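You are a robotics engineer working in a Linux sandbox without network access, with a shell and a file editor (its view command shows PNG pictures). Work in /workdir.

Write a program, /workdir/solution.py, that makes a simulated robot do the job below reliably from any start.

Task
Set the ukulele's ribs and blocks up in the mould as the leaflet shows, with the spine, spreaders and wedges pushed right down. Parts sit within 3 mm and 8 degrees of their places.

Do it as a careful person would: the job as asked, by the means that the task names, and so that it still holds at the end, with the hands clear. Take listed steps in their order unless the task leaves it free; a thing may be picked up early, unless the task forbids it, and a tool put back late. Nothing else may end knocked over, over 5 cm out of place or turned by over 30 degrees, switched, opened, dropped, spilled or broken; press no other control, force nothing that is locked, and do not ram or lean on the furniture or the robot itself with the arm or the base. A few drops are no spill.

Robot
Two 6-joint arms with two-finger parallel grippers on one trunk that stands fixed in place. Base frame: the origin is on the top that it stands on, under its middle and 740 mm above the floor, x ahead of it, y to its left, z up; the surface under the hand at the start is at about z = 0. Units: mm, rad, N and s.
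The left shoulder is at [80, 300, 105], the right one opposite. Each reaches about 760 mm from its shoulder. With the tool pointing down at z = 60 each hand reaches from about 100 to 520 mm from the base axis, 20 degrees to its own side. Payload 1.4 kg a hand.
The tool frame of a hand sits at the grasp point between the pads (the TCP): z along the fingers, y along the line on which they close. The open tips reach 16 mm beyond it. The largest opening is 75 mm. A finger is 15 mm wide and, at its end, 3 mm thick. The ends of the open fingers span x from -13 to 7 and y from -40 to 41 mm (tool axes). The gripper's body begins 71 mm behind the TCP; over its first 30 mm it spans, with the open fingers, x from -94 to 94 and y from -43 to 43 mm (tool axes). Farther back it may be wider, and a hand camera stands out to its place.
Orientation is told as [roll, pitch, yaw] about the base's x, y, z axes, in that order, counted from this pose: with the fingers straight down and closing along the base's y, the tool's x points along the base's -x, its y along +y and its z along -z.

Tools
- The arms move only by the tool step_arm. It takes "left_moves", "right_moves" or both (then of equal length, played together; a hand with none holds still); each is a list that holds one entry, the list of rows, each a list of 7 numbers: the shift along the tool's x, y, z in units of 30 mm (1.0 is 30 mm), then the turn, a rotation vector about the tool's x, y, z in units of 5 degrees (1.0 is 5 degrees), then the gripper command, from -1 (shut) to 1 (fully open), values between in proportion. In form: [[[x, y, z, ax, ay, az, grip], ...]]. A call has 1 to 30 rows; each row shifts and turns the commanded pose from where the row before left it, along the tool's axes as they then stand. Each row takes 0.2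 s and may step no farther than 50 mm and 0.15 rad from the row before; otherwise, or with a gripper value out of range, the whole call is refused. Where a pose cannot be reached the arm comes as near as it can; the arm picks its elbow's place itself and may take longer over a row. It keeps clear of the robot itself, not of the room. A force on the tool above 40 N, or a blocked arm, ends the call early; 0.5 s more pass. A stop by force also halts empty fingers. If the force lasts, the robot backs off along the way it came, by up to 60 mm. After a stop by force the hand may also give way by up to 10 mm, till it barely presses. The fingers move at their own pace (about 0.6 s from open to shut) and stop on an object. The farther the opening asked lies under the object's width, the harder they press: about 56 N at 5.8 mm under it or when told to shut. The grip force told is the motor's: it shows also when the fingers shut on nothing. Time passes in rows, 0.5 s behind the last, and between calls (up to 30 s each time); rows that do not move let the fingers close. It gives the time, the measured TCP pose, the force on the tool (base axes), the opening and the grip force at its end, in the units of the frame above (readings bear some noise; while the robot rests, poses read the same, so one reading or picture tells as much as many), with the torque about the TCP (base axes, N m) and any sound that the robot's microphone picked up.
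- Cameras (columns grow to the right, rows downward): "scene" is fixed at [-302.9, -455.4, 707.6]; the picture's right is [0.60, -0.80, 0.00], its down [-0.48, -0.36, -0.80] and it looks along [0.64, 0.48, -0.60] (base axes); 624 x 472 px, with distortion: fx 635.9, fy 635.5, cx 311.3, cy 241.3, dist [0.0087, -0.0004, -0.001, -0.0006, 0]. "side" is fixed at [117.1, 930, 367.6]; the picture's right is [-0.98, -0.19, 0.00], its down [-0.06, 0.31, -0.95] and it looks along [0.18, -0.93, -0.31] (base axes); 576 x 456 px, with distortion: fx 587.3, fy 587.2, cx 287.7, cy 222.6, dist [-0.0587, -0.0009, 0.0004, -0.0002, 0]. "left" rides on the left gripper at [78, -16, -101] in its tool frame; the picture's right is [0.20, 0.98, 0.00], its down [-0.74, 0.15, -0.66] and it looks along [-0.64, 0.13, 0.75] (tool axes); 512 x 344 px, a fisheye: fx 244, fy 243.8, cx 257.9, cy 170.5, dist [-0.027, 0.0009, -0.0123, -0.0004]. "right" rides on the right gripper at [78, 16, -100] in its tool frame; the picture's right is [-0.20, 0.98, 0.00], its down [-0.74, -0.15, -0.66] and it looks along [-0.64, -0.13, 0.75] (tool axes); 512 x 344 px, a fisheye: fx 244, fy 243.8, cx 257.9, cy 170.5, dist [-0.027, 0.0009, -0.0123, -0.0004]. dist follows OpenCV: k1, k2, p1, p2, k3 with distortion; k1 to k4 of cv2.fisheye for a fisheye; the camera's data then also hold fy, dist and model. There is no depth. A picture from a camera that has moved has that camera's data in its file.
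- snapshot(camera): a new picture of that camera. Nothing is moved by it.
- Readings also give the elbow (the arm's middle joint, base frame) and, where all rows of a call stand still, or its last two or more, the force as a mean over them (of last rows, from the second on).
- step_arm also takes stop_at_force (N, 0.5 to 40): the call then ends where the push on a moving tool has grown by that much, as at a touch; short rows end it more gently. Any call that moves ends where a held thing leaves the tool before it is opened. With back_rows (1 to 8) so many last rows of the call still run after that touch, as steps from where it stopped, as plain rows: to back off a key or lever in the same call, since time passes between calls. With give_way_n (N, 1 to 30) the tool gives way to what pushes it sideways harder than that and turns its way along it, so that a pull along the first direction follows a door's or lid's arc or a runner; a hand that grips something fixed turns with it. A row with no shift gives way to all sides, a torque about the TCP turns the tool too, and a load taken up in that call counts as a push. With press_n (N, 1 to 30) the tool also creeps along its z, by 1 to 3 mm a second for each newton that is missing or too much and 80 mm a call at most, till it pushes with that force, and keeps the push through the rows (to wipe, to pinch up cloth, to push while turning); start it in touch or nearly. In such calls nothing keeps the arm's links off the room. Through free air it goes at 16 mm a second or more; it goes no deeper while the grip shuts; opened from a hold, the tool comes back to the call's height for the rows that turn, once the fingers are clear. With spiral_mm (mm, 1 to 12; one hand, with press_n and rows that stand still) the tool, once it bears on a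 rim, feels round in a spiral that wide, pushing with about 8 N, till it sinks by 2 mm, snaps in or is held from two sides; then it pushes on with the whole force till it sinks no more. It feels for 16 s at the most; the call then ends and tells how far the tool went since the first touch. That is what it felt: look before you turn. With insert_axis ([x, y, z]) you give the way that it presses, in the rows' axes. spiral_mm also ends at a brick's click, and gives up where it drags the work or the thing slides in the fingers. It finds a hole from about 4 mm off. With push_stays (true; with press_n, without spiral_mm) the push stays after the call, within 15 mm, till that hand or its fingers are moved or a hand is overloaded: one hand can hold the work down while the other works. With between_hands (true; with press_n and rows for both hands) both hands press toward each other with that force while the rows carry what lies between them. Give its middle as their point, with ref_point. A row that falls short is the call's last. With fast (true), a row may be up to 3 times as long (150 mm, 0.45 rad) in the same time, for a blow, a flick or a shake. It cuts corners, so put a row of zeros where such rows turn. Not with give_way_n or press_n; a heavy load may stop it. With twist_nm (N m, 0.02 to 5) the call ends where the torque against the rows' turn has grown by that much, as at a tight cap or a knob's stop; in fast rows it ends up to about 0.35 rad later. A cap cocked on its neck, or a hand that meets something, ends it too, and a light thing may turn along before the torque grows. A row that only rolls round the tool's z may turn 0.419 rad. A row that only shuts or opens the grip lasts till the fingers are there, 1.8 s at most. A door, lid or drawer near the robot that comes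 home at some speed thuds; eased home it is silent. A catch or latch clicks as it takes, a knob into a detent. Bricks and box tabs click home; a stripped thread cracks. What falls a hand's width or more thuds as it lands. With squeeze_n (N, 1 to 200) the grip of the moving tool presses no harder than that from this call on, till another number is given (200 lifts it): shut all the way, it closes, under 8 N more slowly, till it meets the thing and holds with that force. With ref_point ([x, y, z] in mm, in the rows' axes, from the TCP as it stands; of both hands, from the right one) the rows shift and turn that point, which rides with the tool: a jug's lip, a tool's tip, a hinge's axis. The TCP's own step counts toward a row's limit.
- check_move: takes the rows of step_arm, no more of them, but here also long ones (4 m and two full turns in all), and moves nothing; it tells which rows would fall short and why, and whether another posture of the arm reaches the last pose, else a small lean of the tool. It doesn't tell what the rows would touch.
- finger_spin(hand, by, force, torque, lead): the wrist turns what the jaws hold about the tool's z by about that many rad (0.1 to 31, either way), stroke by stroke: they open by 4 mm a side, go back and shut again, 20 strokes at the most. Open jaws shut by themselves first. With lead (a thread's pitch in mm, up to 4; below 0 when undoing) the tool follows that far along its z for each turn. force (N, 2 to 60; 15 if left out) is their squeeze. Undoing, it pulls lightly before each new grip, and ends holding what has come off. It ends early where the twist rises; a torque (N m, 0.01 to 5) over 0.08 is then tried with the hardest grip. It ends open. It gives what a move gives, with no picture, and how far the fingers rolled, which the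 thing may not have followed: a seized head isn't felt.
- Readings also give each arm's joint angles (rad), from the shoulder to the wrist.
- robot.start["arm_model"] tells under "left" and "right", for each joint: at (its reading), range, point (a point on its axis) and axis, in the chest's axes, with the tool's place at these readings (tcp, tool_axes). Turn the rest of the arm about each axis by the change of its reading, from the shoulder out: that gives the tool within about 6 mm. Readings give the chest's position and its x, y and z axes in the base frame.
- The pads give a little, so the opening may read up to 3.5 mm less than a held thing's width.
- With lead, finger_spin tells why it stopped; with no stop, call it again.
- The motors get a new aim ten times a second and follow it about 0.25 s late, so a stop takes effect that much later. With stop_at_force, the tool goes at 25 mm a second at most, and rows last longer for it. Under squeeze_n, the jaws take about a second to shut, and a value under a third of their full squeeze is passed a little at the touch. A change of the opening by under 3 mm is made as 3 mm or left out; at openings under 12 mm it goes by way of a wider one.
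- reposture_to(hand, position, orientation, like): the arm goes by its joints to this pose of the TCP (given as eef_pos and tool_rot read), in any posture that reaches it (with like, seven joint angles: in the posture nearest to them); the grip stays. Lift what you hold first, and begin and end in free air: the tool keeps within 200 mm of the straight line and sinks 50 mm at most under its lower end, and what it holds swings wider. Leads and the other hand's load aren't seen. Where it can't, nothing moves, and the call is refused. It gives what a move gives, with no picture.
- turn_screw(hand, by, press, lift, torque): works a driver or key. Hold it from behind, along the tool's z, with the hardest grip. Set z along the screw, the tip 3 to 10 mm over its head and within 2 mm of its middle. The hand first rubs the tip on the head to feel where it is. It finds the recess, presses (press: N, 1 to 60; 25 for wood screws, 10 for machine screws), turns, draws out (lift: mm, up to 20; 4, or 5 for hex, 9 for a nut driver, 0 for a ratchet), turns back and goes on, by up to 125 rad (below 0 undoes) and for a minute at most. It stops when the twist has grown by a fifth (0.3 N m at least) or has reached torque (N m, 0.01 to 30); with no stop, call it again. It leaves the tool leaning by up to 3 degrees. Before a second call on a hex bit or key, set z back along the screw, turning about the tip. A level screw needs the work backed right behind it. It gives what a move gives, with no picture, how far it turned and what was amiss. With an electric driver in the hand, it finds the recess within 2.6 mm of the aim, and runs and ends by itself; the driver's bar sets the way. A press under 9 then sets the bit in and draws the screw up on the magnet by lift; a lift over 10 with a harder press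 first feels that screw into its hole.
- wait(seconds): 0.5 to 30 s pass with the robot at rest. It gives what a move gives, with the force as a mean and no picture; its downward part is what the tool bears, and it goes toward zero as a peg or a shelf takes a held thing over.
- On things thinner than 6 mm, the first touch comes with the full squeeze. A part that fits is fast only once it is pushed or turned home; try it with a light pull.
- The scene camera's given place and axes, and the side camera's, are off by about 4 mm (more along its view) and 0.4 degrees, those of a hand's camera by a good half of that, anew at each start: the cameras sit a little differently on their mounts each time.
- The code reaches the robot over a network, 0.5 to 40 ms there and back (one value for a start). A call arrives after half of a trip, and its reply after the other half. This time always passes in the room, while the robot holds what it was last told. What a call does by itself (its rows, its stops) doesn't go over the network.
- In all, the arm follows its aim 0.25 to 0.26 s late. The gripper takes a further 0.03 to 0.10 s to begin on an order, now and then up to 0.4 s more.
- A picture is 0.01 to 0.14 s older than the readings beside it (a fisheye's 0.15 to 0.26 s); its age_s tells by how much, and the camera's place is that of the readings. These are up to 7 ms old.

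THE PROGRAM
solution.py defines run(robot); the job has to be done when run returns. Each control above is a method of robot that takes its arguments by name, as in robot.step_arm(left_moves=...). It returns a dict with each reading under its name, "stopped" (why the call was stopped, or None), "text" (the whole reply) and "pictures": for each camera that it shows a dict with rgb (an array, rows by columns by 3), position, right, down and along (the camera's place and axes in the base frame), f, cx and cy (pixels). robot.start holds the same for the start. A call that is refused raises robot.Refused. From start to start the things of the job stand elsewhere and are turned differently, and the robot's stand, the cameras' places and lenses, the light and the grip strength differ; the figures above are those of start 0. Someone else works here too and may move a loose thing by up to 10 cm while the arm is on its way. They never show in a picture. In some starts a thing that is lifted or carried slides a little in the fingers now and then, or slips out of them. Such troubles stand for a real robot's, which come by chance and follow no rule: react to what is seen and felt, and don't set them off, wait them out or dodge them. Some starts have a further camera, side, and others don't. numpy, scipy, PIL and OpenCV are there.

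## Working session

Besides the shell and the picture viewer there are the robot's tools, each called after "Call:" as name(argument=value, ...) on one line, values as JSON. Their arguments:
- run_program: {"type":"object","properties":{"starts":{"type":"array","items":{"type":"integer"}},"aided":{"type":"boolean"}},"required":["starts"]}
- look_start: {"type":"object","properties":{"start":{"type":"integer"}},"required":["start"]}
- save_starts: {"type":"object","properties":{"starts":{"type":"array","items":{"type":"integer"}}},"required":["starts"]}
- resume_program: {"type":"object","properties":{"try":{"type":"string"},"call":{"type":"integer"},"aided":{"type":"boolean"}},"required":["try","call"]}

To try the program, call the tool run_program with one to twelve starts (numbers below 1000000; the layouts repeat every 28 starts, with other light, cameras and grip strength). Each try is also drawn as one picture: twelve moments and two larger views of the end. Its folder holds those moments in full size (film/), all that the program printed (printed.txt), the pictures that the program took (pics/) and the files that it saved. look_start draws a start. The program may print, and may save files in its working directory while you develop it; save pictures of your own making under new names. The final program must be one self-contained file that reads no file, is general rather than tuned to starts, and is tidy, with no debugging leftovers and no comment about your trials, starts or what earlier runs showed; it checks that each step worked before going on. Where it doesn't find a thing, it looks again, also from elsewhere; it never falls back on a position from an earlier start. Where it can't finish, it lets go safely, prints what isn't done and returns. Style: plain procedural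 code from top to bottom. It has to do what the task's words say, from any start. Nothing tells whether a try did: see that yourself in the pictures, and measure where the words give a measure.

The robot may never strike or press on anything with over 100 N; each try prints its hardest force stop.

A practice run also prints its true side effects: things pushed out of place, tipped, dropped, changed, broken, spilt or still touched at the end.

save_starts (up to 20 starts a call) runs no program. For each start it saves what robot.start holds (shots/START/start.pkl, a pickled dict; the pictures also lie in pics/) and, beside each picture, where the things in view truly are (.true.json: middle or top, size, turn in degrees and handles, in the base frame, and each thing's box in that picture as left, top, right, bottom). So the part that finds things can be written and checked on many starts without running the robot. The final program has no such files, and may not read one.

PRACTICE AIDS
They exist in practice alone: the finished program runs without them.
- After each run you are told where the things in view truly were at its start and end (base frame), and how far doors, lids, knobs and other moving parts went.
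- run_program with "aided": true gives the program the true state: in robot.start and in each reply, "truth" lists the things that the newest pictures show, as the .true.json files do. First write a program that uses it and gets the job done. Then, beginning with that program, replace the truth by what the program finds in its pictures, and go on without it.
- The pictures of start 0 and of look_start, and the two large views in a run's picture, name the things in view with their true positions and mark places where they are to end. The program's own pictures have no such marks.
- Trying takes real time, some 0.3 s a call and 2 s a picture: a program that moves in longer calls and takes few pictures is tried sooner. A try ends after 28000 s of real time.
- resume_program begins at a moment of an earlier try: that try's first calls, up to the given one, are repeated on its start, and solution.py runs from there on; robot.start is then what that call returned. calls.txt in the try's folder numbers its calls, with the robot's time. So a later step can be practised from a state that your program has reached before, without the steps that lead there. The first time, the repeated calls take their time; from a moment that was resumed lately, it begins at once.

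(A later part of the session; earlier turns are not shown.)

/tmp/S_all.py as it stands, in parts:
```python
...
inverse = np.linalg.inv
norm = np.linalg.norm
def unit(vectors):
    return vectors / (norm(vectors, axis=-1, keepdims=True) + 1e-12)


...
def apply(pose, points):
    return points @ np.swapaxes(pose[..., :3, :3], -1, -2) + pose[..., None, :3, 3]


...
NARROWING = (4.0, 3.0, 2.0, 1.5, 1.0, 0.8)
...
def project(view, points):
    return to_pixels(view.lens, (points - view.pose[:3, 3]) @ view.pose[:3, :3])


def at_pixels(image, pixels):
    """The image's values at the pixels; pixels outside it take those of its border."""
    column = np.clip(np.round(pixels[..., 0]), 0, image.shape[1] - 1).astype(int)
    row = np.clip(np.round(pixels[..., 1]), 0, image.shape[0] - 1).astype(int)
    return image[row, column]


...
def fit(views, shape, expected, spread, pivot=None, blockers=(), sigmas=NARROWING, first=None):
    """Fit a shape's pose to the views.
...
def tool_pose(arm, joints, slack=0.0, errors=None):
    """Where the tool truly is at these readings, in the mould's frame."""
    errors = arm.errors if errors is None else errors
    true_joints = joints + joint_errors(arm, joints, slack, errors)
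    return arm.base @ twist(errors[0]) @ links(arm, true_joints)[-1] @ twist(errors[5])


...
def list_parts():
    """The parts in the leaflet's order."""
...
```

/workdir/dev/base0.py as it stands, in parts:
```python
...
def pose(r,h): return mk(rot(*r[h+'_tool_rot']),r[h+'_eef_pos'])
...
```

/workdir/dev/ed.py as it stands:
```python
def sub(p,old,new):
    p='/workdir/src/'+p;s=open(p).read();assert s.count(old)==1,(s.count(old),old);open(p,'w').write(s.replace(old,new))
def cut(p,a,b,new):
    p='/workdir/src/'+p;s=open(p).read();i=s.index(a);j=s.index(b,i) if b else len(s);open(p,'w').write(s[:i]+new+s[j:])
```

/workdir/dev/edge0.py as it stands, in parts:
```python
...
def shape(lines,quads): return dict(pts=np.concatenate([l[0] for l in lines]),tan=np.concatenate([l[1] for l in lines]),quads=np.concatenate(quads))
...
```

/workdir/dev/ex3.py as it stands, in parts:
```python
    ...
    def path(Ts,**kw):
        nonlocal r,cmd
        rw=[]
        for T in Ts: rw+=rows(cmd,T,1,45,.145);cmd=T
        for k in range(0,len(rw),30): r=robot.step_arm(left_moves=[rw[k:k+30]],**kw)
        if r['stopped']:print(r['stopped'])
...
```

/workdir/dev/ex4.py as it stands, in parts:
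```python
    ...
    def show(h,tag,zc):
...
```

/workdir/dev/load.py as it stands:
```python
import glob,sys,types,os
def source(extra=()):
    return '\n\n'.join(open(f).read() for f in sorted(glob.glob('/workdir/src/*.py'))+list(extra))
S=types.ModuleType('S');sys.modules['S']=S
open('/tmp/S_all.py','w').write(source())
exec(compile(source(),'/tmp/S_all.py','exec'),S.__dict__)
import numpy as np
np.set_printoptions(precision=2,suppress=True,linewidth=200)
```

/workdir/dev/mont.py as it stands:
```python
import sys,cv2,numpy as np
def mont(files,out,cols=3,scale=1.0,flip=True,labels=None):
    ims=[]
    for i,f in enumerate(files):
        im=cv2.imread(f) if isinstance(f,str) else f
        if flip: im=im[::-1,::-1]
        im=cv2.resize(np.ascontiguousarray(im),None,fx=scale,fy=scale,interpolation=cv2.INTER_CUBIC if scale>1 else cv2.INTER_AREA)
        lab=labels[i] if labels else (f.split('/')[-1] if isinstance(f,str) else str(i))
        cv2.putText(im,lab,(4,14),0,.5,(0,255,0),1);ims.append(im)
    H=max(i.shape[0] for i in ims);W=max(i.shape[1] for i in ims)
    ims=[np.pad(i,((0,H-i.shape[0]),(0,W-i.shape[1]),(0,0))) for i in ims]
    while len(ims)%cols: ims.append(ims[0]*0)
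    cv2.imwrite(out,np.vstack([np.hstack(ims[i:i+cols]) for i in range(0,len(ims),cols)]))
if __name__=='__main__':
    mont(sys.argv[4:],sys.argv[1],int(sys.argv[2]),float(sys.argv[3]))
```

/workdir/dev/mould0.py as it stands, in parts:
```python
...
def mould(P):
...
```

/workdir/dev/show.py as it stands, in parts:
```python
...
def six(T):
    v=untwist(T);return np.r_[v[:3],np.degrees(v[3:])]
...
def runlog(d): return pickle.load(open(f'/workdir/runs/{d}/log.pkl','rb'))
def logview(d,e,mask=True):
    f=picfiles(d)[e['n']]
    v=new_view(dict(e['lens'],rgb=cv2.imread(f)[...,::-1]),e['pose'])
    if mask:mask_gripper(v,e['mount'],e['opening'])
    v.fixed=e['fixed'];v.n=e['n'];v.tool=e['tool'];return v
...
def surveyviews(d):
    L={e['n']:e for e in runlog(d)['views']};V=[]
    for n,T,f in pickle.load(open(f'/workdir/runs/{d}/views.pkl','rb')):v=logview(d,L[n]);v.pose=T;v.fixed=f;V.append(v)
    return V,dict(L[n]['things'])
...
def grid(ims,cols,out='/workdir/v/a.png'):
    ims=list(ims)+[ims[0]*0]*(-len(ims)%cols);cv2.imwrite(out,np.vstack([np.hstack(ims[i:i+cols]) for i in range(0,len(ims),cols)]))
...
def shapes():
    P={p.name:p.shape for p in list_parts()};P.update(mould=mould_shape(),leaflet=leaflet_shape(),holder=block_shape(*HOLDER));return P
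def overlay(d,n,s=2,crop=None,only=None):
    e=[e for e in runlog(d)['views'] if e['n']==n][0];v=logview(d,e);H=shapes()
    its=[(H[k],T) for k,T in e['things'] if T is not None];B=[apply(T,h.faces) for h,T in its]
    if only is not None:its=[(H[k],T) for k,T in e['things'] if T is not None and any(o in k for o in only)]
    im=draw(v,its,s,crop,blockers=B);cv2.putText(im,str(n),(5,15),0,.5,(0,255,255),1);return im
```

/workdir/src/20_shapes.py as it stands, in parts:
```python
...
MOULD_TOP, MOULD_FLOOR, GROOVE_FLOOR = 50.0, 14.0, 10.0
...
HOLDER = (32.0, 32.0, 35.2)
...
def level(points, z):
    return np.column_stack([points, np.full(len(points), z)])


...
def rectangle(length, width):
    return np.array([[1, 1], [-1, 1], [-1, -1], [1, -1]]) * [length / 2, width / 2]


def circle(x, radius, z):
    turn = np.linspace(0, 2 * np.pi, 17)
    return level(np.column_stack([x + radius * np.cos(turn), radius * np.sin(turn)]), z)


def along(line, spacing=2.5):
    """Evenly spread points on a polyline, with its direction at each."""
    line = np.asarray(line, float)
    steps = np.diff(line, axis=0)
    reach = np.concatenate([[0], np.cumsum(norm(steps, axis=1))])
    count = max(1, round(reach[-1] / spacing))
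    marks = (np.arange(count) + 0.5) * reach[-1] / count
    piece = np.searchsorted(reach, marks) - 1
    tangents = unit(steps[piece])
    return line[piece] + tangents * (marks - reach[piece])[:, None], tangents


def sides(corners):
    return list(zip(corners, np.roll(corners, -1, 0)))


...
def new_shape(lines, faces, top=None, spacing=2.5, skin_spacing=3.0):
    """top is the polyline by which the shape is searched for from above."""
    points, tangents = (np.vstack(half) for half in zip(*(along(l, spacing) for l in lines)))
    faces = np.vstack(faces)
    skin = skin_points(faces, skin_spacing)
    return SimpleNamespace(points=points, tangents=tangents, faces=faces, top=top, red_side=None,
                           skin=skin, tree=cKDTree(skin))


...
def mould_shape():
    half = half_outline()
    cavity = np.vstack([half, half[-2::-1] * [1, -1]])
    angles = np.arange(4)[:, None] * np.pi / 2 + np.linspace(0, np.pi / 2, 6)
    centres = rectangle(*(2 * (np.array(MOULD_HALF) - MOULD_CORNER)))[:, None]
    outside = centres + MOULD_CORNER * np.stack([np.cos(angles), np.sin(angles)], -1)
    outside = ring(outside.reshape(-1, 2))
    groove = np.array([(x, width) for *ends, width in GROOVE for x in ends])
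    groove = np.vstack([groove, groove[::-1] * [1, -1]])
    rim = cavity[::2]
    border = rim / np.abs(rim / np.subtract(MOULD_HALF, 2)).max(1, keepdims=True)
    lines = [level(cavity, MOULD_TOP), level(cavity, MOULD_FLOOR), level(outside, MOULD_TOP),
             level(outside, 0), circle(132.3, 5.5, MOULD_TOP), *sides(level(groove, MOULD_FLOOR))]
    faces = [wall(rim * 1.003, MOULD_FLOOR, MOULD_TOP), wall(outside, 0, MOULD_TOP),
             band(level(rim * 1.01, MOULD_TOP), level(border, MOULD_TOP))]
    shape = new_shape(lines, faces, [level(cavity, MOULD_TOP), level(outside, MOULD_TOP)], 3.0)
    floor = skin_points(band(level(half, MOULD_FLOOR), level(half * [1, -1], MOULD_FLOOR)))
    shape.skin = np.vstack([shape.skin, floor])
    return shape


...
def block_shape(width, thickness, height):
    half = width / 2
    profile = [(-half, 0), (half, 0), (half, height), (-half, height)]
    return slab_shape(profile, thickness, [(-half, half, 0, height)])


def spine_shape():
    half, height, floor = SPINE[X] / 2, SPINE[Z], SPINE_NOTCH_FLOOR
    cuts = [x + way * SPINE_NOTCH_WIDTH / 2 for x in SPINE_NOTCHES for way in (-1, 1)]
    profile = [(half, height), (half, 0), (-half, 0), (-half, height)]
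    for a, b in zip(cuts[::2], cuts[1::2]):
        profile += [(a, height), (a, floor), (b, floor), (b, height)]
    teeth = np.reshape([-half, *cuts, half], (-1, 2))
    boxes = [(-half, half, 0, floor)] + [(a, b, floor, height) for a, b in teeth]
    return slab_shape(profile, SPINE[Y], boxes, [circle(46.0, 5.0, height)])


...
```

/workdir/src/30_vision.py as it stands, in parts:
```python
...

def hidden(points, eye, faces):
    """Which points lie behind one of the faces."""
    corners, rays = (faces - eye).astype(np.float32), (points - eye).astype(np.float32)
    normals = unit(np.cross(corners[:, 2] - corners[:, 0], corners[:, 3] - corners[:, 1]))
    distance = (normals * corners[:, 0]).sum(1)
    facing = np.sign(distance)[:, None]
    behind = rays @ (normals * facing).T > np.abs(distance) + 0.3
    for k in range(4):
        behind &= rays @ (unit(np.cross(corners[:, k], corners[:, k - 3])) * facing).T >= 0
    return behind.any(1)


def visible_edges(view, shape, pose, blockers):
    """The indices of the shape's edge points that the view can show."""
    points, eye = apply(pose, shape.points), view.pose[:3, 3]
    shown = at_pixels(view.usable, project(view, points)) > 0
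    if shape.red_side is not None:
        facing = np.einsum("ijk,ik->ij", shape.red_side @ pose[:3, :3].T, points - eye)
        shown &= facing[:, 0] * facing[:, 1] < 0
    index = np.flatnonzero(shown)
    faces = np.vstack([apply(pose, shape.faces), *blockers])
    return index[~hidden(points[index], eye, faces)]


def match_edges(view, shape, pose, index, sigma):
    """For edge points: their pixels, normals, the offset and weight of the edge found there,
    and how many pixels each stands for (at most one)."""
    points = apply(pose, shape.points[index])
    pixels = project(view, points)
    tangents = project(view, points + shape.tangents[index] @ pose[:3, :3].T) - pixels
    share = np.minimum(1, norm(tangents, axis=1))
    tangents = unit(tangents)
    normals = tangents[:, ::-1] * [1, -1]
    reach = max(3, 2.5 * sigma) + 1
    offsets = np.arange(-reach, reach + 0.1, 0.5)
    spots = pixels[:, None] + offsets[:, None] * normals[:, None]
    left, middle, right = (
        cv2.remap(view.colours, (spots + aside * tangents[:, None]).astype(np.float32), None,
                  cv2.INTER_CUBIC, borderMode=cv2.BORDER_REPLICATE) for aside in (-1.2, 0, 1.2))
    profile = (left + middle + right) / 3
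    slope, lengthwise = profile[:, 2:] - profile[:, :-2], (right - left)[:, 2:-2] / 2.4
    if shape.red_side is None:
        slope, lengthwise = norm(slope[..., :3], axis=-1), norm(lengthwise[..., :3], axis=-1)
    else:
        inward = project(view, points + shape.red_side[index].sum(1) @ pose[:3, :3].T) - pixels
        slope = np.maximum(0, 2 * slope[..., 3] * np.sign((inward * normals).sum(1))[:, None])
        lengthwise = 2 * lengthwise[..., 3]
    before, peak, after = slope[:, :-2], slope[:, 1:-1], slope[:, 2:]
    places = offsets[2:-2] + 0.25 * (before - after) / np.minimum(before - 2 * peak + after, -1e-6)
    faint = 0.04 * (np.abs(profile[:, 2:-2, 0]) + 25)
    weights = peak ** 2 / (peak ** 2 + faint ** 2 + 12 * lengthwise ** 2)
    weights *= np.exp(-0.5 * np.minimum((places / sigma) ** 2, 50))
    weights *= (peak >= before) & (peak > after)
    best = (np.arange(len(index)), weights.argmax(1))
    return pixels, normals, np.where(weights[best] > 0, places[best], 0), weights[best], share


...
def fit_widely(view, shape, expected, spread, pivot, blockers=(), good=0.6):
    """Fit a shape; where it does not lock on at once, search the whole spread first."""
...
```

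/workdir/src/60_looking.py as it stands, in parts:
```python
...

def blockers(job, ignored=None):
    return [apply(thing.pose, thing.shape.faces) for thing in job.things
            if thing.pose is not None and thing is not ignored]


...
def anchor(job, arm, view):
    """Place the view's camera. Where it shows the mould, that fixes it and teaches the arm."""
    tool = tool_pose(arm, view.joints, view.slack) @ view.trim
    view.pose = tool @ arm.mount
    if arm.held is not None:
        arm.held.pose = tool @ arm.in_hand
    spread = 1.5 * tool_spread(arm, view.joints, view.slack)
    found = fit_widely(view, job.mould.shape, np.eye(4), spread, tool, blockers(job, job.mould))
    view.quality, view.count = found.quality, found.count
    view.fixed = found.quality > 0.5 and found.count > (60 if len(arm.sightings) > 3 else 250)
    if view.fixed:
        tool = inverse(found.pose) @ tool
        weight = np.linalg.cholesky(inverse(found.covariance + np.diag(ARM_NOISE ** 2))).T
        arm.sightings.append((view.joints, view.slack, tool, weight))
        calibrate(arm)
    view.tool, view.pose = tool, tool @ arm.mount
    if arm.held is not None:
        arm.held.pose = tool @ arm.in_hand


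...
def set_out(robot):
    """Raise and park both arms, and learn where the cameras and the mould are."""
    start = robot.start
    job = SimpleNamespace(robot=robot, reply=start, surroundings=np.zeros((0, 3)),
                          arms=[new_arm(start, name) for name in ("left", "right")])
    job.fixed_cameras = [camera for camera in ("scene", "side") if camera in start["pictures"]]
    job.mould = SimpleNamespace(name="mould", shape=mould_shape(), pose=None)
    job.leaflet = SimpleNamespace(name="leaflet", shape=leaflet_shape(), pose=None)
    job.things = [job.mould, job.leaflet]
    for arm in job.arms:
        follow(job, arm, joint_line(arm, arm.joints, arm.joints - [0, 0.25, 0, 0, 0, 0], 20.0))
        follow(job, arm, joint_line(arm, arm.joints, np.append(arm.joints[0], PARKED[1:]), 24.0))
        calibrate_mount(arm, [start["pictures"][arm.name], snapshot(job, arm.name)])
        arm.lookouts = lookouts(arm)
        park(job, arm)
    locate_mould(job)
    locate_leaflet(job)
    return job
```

Call:
resume_program(try="runs/013_start2", call=101)

```text
start 2: the program crashed; ended at 223 s after 52 calls; force stops 0; side effects: none; picture: runs/015_start2/film.png
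truly, at the start (base frame, mm): bent mahogany rib middle [310.0, -160.0, 28.0], turned -90.0 degrees; bent mahogany rib middle [310.0, 200.0, 28.0], turned 90.0 degrees; wide neck block middle [155.0, -135.0, 36.0], turned -117.0 degrees; narrow tail block middle [123.0, 49.0, 36.0], turned 175.0 degrees; notched spine middle [368.0, -305.0, 20.0], turned 80.0 degrees; long spreader middle [379.0, 308.0, 24.0], turned -31.0 degrees; short spreader middle [101.0, -144.0, 24.0], turned 98.0 degrees; medium spreader middle [211.0, 294.0, 24.0], turned -9.0 degrees; walnut wedge middle [375.0, -132.0, 48.0], turned 0.0 degrees; walnut wedge middle [375.0, 172.0, 48.0], turned 0.0 degrees; brass saddle middle [278.0, 356.0, 7.0], turned -90.0 degrees; silver bridge bar middle [387.0, 440.0, 6.0], turned 0.0 degrees; black tailpiece middle [330.0, 440.0, 6.0], turned 0.0 degrees; brass saddle middle [278.0, 404.0, 7.0], turned -90.0 degrees; brass thumb nut middle [228.0, 358.0, 5.0], turned -90.0 degrees; brass saddle middle [278.0, 452.0, 7.0], turned -90.0 degrees
truly, at the end (base frame, mm): bent mahogany rib middle [305.0, -12.0, 62.0], turned -89.0 degrees; bent mahogany rib middle [310.0, 57.0, 43.0], turned 90.0 degrees; wide neck block middle [155.0, -135.0, 36.0], turned -117.0 degrees; narrow tail block middle [123.0, 49.0, 36.0], turned 175.0 degrees; notched spine middle [368.0, -305.0, 20.0], turned 80.0 degrees; long spreader middle [379.0, 308.0, 24.0], turned -31.0 degrees; short spreader middle [101.0, -144.0, 24.0], turned 98.0 degrees; medium spreader middle [211.0, 294.0, 24.0], turned -9.0 degrees; walnut wedge middle [375.0, -132.0, 48.0], turned 0.0 degrees; walnut wedge middle [375.0, 172.0, 48.0], turned 0.0 degrees; white spacer collar middle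 [177.0, 448.0, 4.0], turned -90.0 degrees; white spacer collar middle [177.0, 500.0, 4.0], turned -90.0 degrees; brass thumb nut middle [228.0, 456.0, 5.0], turned -90.0 degrees; brass thumb nut middle [228.0, 505.0, 5.0], turned -90.0 degrees; brass thumb nut middle [228.0, 407.0, 5.0], turned -90.0 degrees; brass thumb nut middle [228.0, 358.0, 5.0], turned -90.0 degrees
  take right rib 0.7971552131519981 114.74145827801416 [-0.16  0.28 -0.48 -0.16 -0.08 -0.31]
  opening 2.2 [ 1.29  0.   -0.05  0.    0.    0.  ]
 [109] lifted: [ 2.53  4.25 36.76 -1.05 -0.03  1.15] q0.71/0.77 n484/65 slip[-1.36  0.64 -0.2 ] F[ 1.  0. -4.]
 [111] hover: [-1.45  2.44 69.7  -0.56 -1.12  0.26] q0.69/0.69 n404/60 slip[-0.02  0.14 -0.15] F[-3. -4. -1.]
 [113] at 60: [ 0.47 -2.7  56.01 -1.23  0.04  1.62] q0.82 F[1. 1. 1.]
 [115] again: [ 1.23 -0.48 54.58 -0.54  0.38 -0.56] q0.69 F[3. 4. 1.]
== checkpoint call 115 t=187.1 right rib hover
 [117] down: [ 1.39  8.23 15.48  2.43 -0.61  1.59] q0.79 F[ 5.  4. 10.]
 [119] push: [ 1.5   8.52 15.43  2.65 -0.76  1.35] q0.70 F[-0.  1. 13.]
 [129] push: [ 1.14  9.56 14.75  2.49 -1.13  0.91] q0.74 F[-0.  1. 14.]
 [139] push: [ 2.31  9.69 14.49  2.6  -1.2   0.91] q0.63 F[ 2.  3. 15.]
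 [149] seat: [-2.81  8.64 18.36  0.74  5.78  0.91] q0.72/0.52 n306/72 slip[-2.66 -2.39  7.23] F[-2.  0. 16.]
  final 0.56 94 [-4.52  8.54 17.78 -0.42  6.04  1.18]
== checkpoint call 153 t=223.2 right rib done
Traceback (most recent call last):
  File "solution.py", line 1492, in run
    plan=job.plan=plan_carry(job,p,p.pose,goal_poses(p),hover_rise(job,p));arm=plan.arm
                                                                               ^^^^^^^^
AttributeError: 'NoneType' object has no attribute 'arm'
```

```bash
cd /workdir; python3 - <<'E'
import sys;sys.path.insert(0,'/workdir/dev')
from show import *
d='015_start2';grid([overlay(d,n,1.5,only=['rib']) for n in(115,117,149,153)],2)
for m in runlog(d)['moves'][6:10]:print(m['n'],m['rows'],((m['cmd']-m['q'])*1e3).round(),((m['q']-m['q0'])*1e3).round())
E
```

```text
110 14 [  0.  19. -14.  21.  13.   6.] [ 316.  301. -568.  261.   26.  340.]
112 4 [ -9.  18.  17. -28. -23. -14.] [-23.   1.  42. -36. -19. -44.]
114 3 [ -5. -34.  14. -24. -17.  18.] [ -6.  -3.   5.  -8. -11.  44.]
116 19 [  8.   4.  41. -35.   5.  -9.] [  11.  -38.  214. -227.  -24.  -38.]
```

View /workdir/v/a.png

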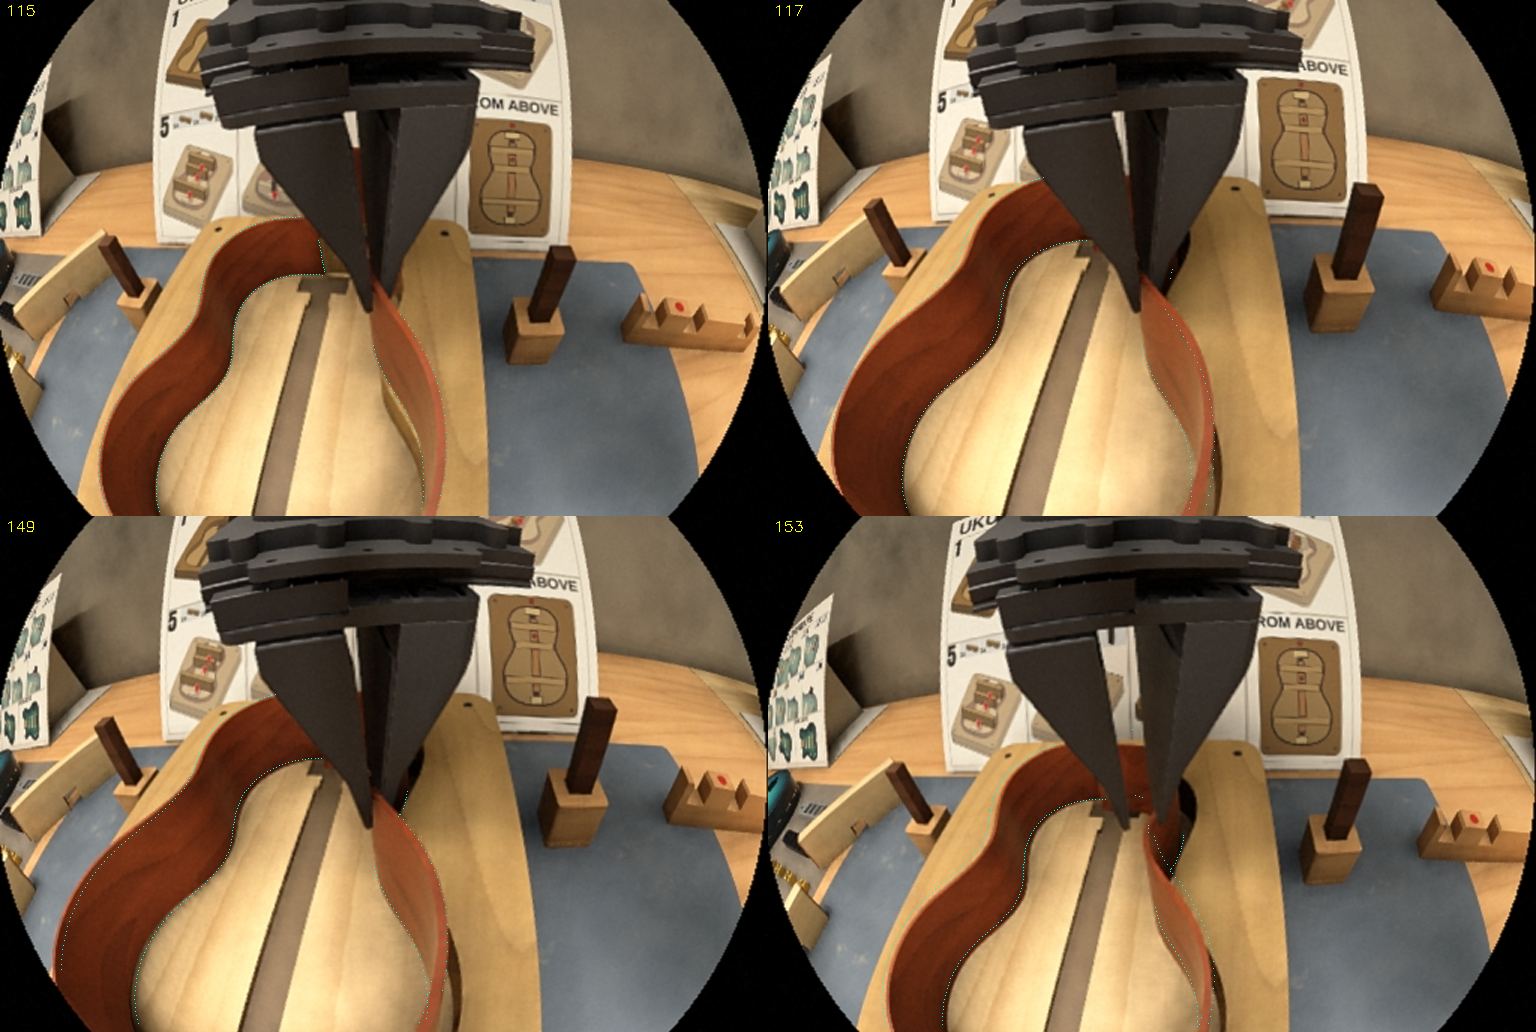

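```bash
cd /workdir
cat > dev/t26.py <<'E'
import sys,time;sys.path.insert(0,'/workdir/dev')
from show import *
d='015_start2';H=shapes();M=H['mould'];ims=[]
for e in runlog(d)['views'][1:7]:
    v=logview(d,e);B=[apply(T,H[k].faces) for k,T in e['things'] if T is not None and k!='mould']
    v.pose=e['pred']@e['mount'];sp=np.array([1.5,1.5,1.5,.008,.008,.014]);o=[]
    for sg in(NARROWING,(2,1.5,1,1,.8,.8),(6,5,4,3,2,1.5,1,1,.8),NARROWING+(1,1,.8,.8,.8,.8)):
        f=fit([v],M,np.eye(4),sp,e['pred'],B,sg);o.append(f'{f.quality:.2f} {six(inverse(e["pred"])@inverse(f.pose)@e["pred"]).round(1)}')
    print(e['n'],round(e['quality'],2),*o)
grid([overlay(d,n,1.5,only=['mould']) for n in(113,115)],2)
E
python3 dev/t26.py
```

```text
109 0.71 0.71 [-0.8  4.2  1.6 -0.1 -0.1 -0.6] 0.65 [-0.8  4.   0.9 -0.  -0.  -0.7] 0.71 [-0.8  4.2  1.6 -0.1 -0.1 -0.6] 0.71 [-0.8  4.2  1.6 -0.1 -0.1 -0.6]
111 0.69 0.69 [-0.9 -0.6 -3.7  0.1 -0.6  0.5] 0.70 [-0.8 -0.5 -3.8  0.2 -0.5  0.5] 0.68 [-0.9 -0.6 -3.7  0.1 -0.6  0.5] 0.70 [-0.8 -0.5 -3.8  0.2 -0.5  0.5]
113 0.82 0.81 [ 1.  -0.3  3.8  0.4  0.7 -1.3] 0.47 [ 0.9 -1.1  1.6 -0.4  0.4 -1.3] 0.82 [ 1.  -0.3  3.8  0.4  0.7 -1.3] 0.82 [ 1.  -0.3  3.8  0.4  0.7 -1.3]
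115 0.69 0.70 [-0.5  0.1 -0.6  0.  -0.2  0.8] 0.69 [-0.5  0.1 -0.6  0.  -0.2  0.8] 0.69 [-0.5  0.1 -0.6  0.  -0.2  0.8] 0.69 [-0.5  0.1 -0.6  0.  -0.2  0.8]
117 0.79 0.81 [ 0.6 -0.2  1.   0.2  0.3 -1.1] 0.78 [ 0.6 -0.2  1.   0.2  0.3 -1.1] 0.79 [ 0.6 -0.2  1.   0.2  0.3 -1.1] 0.79 [ 0.6 -0.2  1.   0.2  0.3 -1.1]
119 0.7 0.70 [-0.6 -0.8 -0.4 -0.2 -0.   1.3] 0.70 [-0.5 -0.8 -0.4 -0.2 -0.   1.3] 0.68 [-0.6 -0.8 -0.4 -0.2 -0.   1.3] 0.69 [-0.6 -0.8 -0.4 -0.2 -0.   1.3]
```

View /workdir/v/a.png

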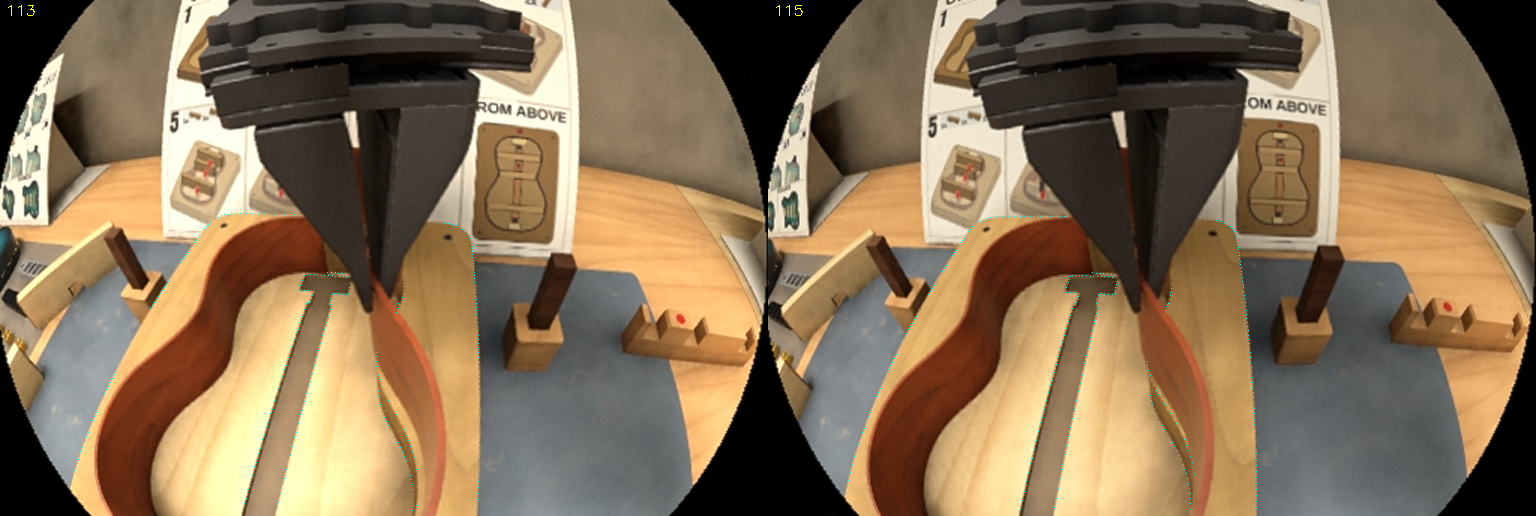

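```bash
cd /workdir; cat > dev/t27.py <<'E'
import sys,time;sys.path.insert(0,'/workdir/dev')
from show import *
V=[v for s in(6,1,19) for v in surveyviews(f'010_start{s}')[0] if v.fixed and abs(v.pose[1,3])<200]
ims=[]
for sx,sy in((1,1),(1,-1),(-1,1),(-1,-1)):
    g=np.stack(np.broadcast_arrays(sx*130+np.arange(-12,12.01,.1),sy*92+np.arange(-12,12.01,.1)[:,None],50.),-1);acc=[]
    for v in V:
        u=project(v,g).astype(np.float32)
        if at_pixels(v.usable,u).all() and norm(v.pose[:3,3]-g[120,120])<300:
            c=cv2.remap(v.colours[...,:3],u,None,cv2.INTER_CUBIC);acc.append(norm(c-np.median(c[60:180,60:180].reshape(-1,3),0),axis=-1))
    m=np.median(acc,0);w=m[60:180,60:180];k=w>w.max()*.45;yy,xx=np.nonzero(k);print(len(acc),sx*130+(xx.mean()-60)/10,sy*92+(yy.mean()-60)/10,np.sqrt(k.sum()/np.pi)/10)
E
python3 dev/t27.py
```

```text
6 127.53634703196347 90.05680365296804 2.640262583044538
6 127.68475120385233 -89.85068218298555 2.816430784468183
5 -126.52324324324324 90.25513513513513 2.5451141789397465
8 -126.99706867671692 -89.92449748743718 2.7570346537664197
```

```bash
cd /workdir; cat > /tmp/e.py <<'E'
import sys;sys.path.insert(0,'/workdir/dev')
from ed import *
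cut('20_shapes.py','def circle','def along','''def circle(x, y, z, radius):
    turn = np.linspace(0, 2 * np.pi, 17)
    return level(np.column_stack([x + radius * np.cos(turn), y + radius * np.sin(turn)]), z)


''')
sub('20_shapes.py','circle(46.0, 5.0, height)','circle(46.0, 0, height, 5.0)')
sub('20_shapes.py','''circle(132.3, 5.5, MOULD_TOP), *sides(level(groove, MOULD_FLOOR))]
''','''circle(132.3, 0, MOULD_TOP, 5.5),
             *sides(level(groove, MOULD_FLOOR)),
             *(circle(*screw, MOULD_TOP, 2.7) for screw in rectangle(254.4, 180))]
''')
sub('20_shapes.py','''faces=faces, top=top, red_side=None,
                           skin=skin, tree=cKDTree(skin))
''','''faces=faces, top=top, skin=skin,
                           tree=cKDTree(skin), red_side=np.zeros((len(points), 2, 3)))


def joined(things):
    """The edges and faces of several things as one shape."""
    turns = [thing.pose[:3, :3].T for thing in things]
    return SimpleNamespace(
        points=np.vstack([apply(thing.pose, thing.shape.points) for thing in things]),
        faces=np.vstack([apply(thing.pose, thing.shape.faces) for thing in things]),
        tangents=np.vstack([thing.shape.tangents @ turn for thing, turn in zip(things, turns)]),
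        red_side=np.vstack([thing.shape.red_side @ turn for thing, turn in zip(things, turns)]))
''')
cut('30_vision.py','def hidden','def match_edges','''def hidden(points, eye, faces):
    """Which points lie behind one of the faces, or far behind one and just beside it."""
    corners, rays = (faces - eye).astype(np.float32), (points - eye).astype(np.float32)
    normals = unit(np.cross(corners[:, 2] - corners[:, 0], corners[:, 3] - corners[:, 1]))
    distance = (normals * corners[:, 0]).sum(1)
    facing = np.sign(distance)[:, None]
    depth = rays @ (normals * facing).T - np.abs(distance)
    behind, margin, rays = depth > 0.3, np.float32(-0.011) * (depth > 7), unit(rays)
    for k in range(4):
        behind &= rays @ (unit(np.cross(corners[:, k], corners[:, k - 3])) * facing).T >= margin
    middles = unit(unit(corners).mean(1))
    behind &= rays @ middles.T > (unit(corners) * middles[:, None]).sum(-1).min(1) - 0.002
    return behind.any(1)


def visible_edges(view, shape, pose, blockers):
    """The indices of the shape's edge points that the view can show."""
    points, eye = apply(pose, shape.points), view.pose[:3, 3]
    facing = np.einsum("ijk,ik->ij", shape.red_side @ pose[:3, :3].T, points - eye)
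    index = np.flatnonzero((at_pixels(view.usable, project(view, points)) > 0)
                           & (facing[:, 0] * facing[:, 1] <= 0))
    faces = np.vstack([apply(pose, shape.faces), *blockers])
    return index[~hidden(points[index], eye, faces)]


''')
cut('30_vision.py','    if shape.red_side is None:','    before, peak','''    inward = project(view, points + shape.red_side[index].sum(1) @ pose[:3, :3].T) - pixels
    red = shape.red_side[index].any((1, 2))[:, None]
    reddening = np.maximum(0, 2 * slope[..., 3] * np.sign((inward * normals).sum(1))[:, None])
    slope = np.where(red, reddening, norm(slope[..., :3], axis=-1))
    lengthwise = np.where(red, 2 * lengthwise[..., 3], norm(lengthwise[..., :3], axis=-1))
''')
sub('60_looking.py','''def blockers(job, ignored=None):
    return [apply(thing.pose, thing.shape.faces) for thing in job.things
            if thing.pose is not None and thing is not ignored]
''','''def blockers(job, *ignored):
    return [apply(thing.pose, thing.shape.faces) for thing in job.things
            if thing.pose is not None and not any(thing is other for other in ignored)]


def assembly(job):
    return [job.mould] + [part for part in job.parts if part.seated]
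''')
sub('60_looking.py','''    found = fit_widely(view, job.mould.shape, np.eye(4), spread, tool, blockers(job, job.mould))
''','''    marks = assembly(job)
    found = fit_widely(view, joined(marks), np.eye(4), spread, tool, blockers(job, *marks))
''')
sub('60_looking.py','    job.things = [job.mould, job.leaflet]\n','''    job.parts = list_parts()
    job.holders = [SimpleNamespace(name="wedge holder", kind="holder", shape=block_shape(*HOLDER),
                                   pose=None) for _ in range(2)]
    job.things = [job.mould, job.leaflet, *job.parts, *job.holders]
''')
E
python3 /tmp/e.py; sed -i "s/holder=block_shape(\*HOLDER));return P/holder=block_shape(*HOLDER));P['wedge holder']=P['holder'];return P/" dev/show.py
cat > dev/t26.py <<'E'
import sys,time;sys.path.insert(0,'/workdir/dev')
from show import *
H=shapes();M=H['mould'];ims=[]
for d in('015_start2',):
  arm=pickle.load(open(sorted(glob.glob(f'runs/{d}/ck_*'))[0],'rb'))[0].arms[1]
  for e in runlog(d)['views'][0:9]:
    v=logview(d,e);o=[];P=tool_pose(arm,e['q'],e['slack'])
    v.pose=P@e['mount'];sp=np.array([1.5,1.5,1.5,.008,.008,.014])
    for use in(('mould',),('mould','left rib')):
        B=[apply(T,H[k].faces) for k,T in e['things'] if T is not None and k not in use];J=joined([SimpleNamespace(shape=H[k],pose=T) for k,T in e['things'] if k in use])
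        t=time.time();f=fit([v],J,np.eye(4),sp,P,B);o.append(f'{f.quality:.2f} {f.count:.0f} {six(inverse(P)@inverse(f.pose)@P).round(1)} sd{np.sqrt(np.diag(f.covariance))[:3].round(1)}')
    print(e['n'],six(inverse(P)@e['tool']).round(1),*o,round(time.time()-t,2))
E
python3 dev/t26.py
```

```text
104 [ 0.8 -2.9 -0.2 -0.1 -0.2  1.1] 0.77 367 [ 0.8 -2.9 -0.4 -0.  -0.2  1.1] sd[0.8 0.4 0.6] 0.77 474 [ 0.7 -2.6 -0.6  0.2 -0.1  1.1] sd[0.8 0.3 0.6] 0.04
109 [ 0.2  1.4  1.2 -0.2 -0.2  0.4] 0.73 444 [ 0.   1.3  1.3 -0.2 -0.2  0.4] sd[0.8 0.4 0.6] 0.76 490 [-0.3  1.7  1.1  0.1 -0.2  0.4] sd[0.7 0.3 0.5] 0.04
111 [-0.6 -0.4 -3.1  0.  -0.5  0.5] 0.70 417 [-0.6 -0.4 -3.1  0.1 -0.5  0.5] sd[0.5 0.4 0.4] 0.79 518 [-0.3 -0.3 -3.1  0.1 -0.5  0.4] sd[0.5 0.4 0.3] 0.04
113 [ 0.2 -0.   0.6  0.2  0.2 -0.7] 0.82 348 [ 0.1 -0.1  0.7  0.2  0.2 -0.7] sd[0.5 0.3 0.4] 0.80 539 [ 0.2 -0.2  1.   0.2  0.1 -0.7] sd[0.4 0.3 0.3] 0.03
115 [-0.2  0.1 -0.1  0.3 -0.   0.1] 0.81 335 [-0.3 -0.  -0.   0.2  0.   0.2] sd[0.5 0.4 0.4] 0.79 532 [-0.3 -0.   0.2  0.3 -0.   0.2] sd[0.4 0.3 0.3] 0.03
117 [ 0.4 -0.2  1.   0.5  0.2 -0.9] 0.82 295 [ 0.5 -0.2  1.   0.5  0.3 -0.9] sd[0.6 0.3 0.3] 0.69 459 [ 0.  -0.4  0.9  0.4  0.2 -0.9] sd[0.4 0.2 0.3] 0.03
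119 [-0.2 -0.9  0.6  0.3  0.2  0.5] 0.82 288 [ 0.2 -0.7  0.6  0.3  0.2  0.5] sd[0.6 0.3 0.3] 0.72 459 [-0.2 -1.   0.6  0.2  0.1  0.5] sd[0.4 0.2 0.3] 0.03
129 [-0.5 -1.9  0.7  0.5  0.1  0.2] 0.76 306 [-0.4 -1.9  0.7  0.5  0.1  0.2] sd[0.5 0.3 0.3] 0.60 458 [ 0.6 -1.4  0.5  0.7 -0.3  0.1] sd[0.5 0.2 0.3] 0.03
139 [-0.3 -0.7  0.6  0.4  0.1  0.4] 0.75 296 [ 0.3 -0.4  0.5  0.4  0.1  0.4] sd[0.6 0.3 0.3] 0.59 462 [ 1.1  0.1  0.2  0.6 -0.1  0.2] sd[0.4 0.2 0.3] 0.03
```

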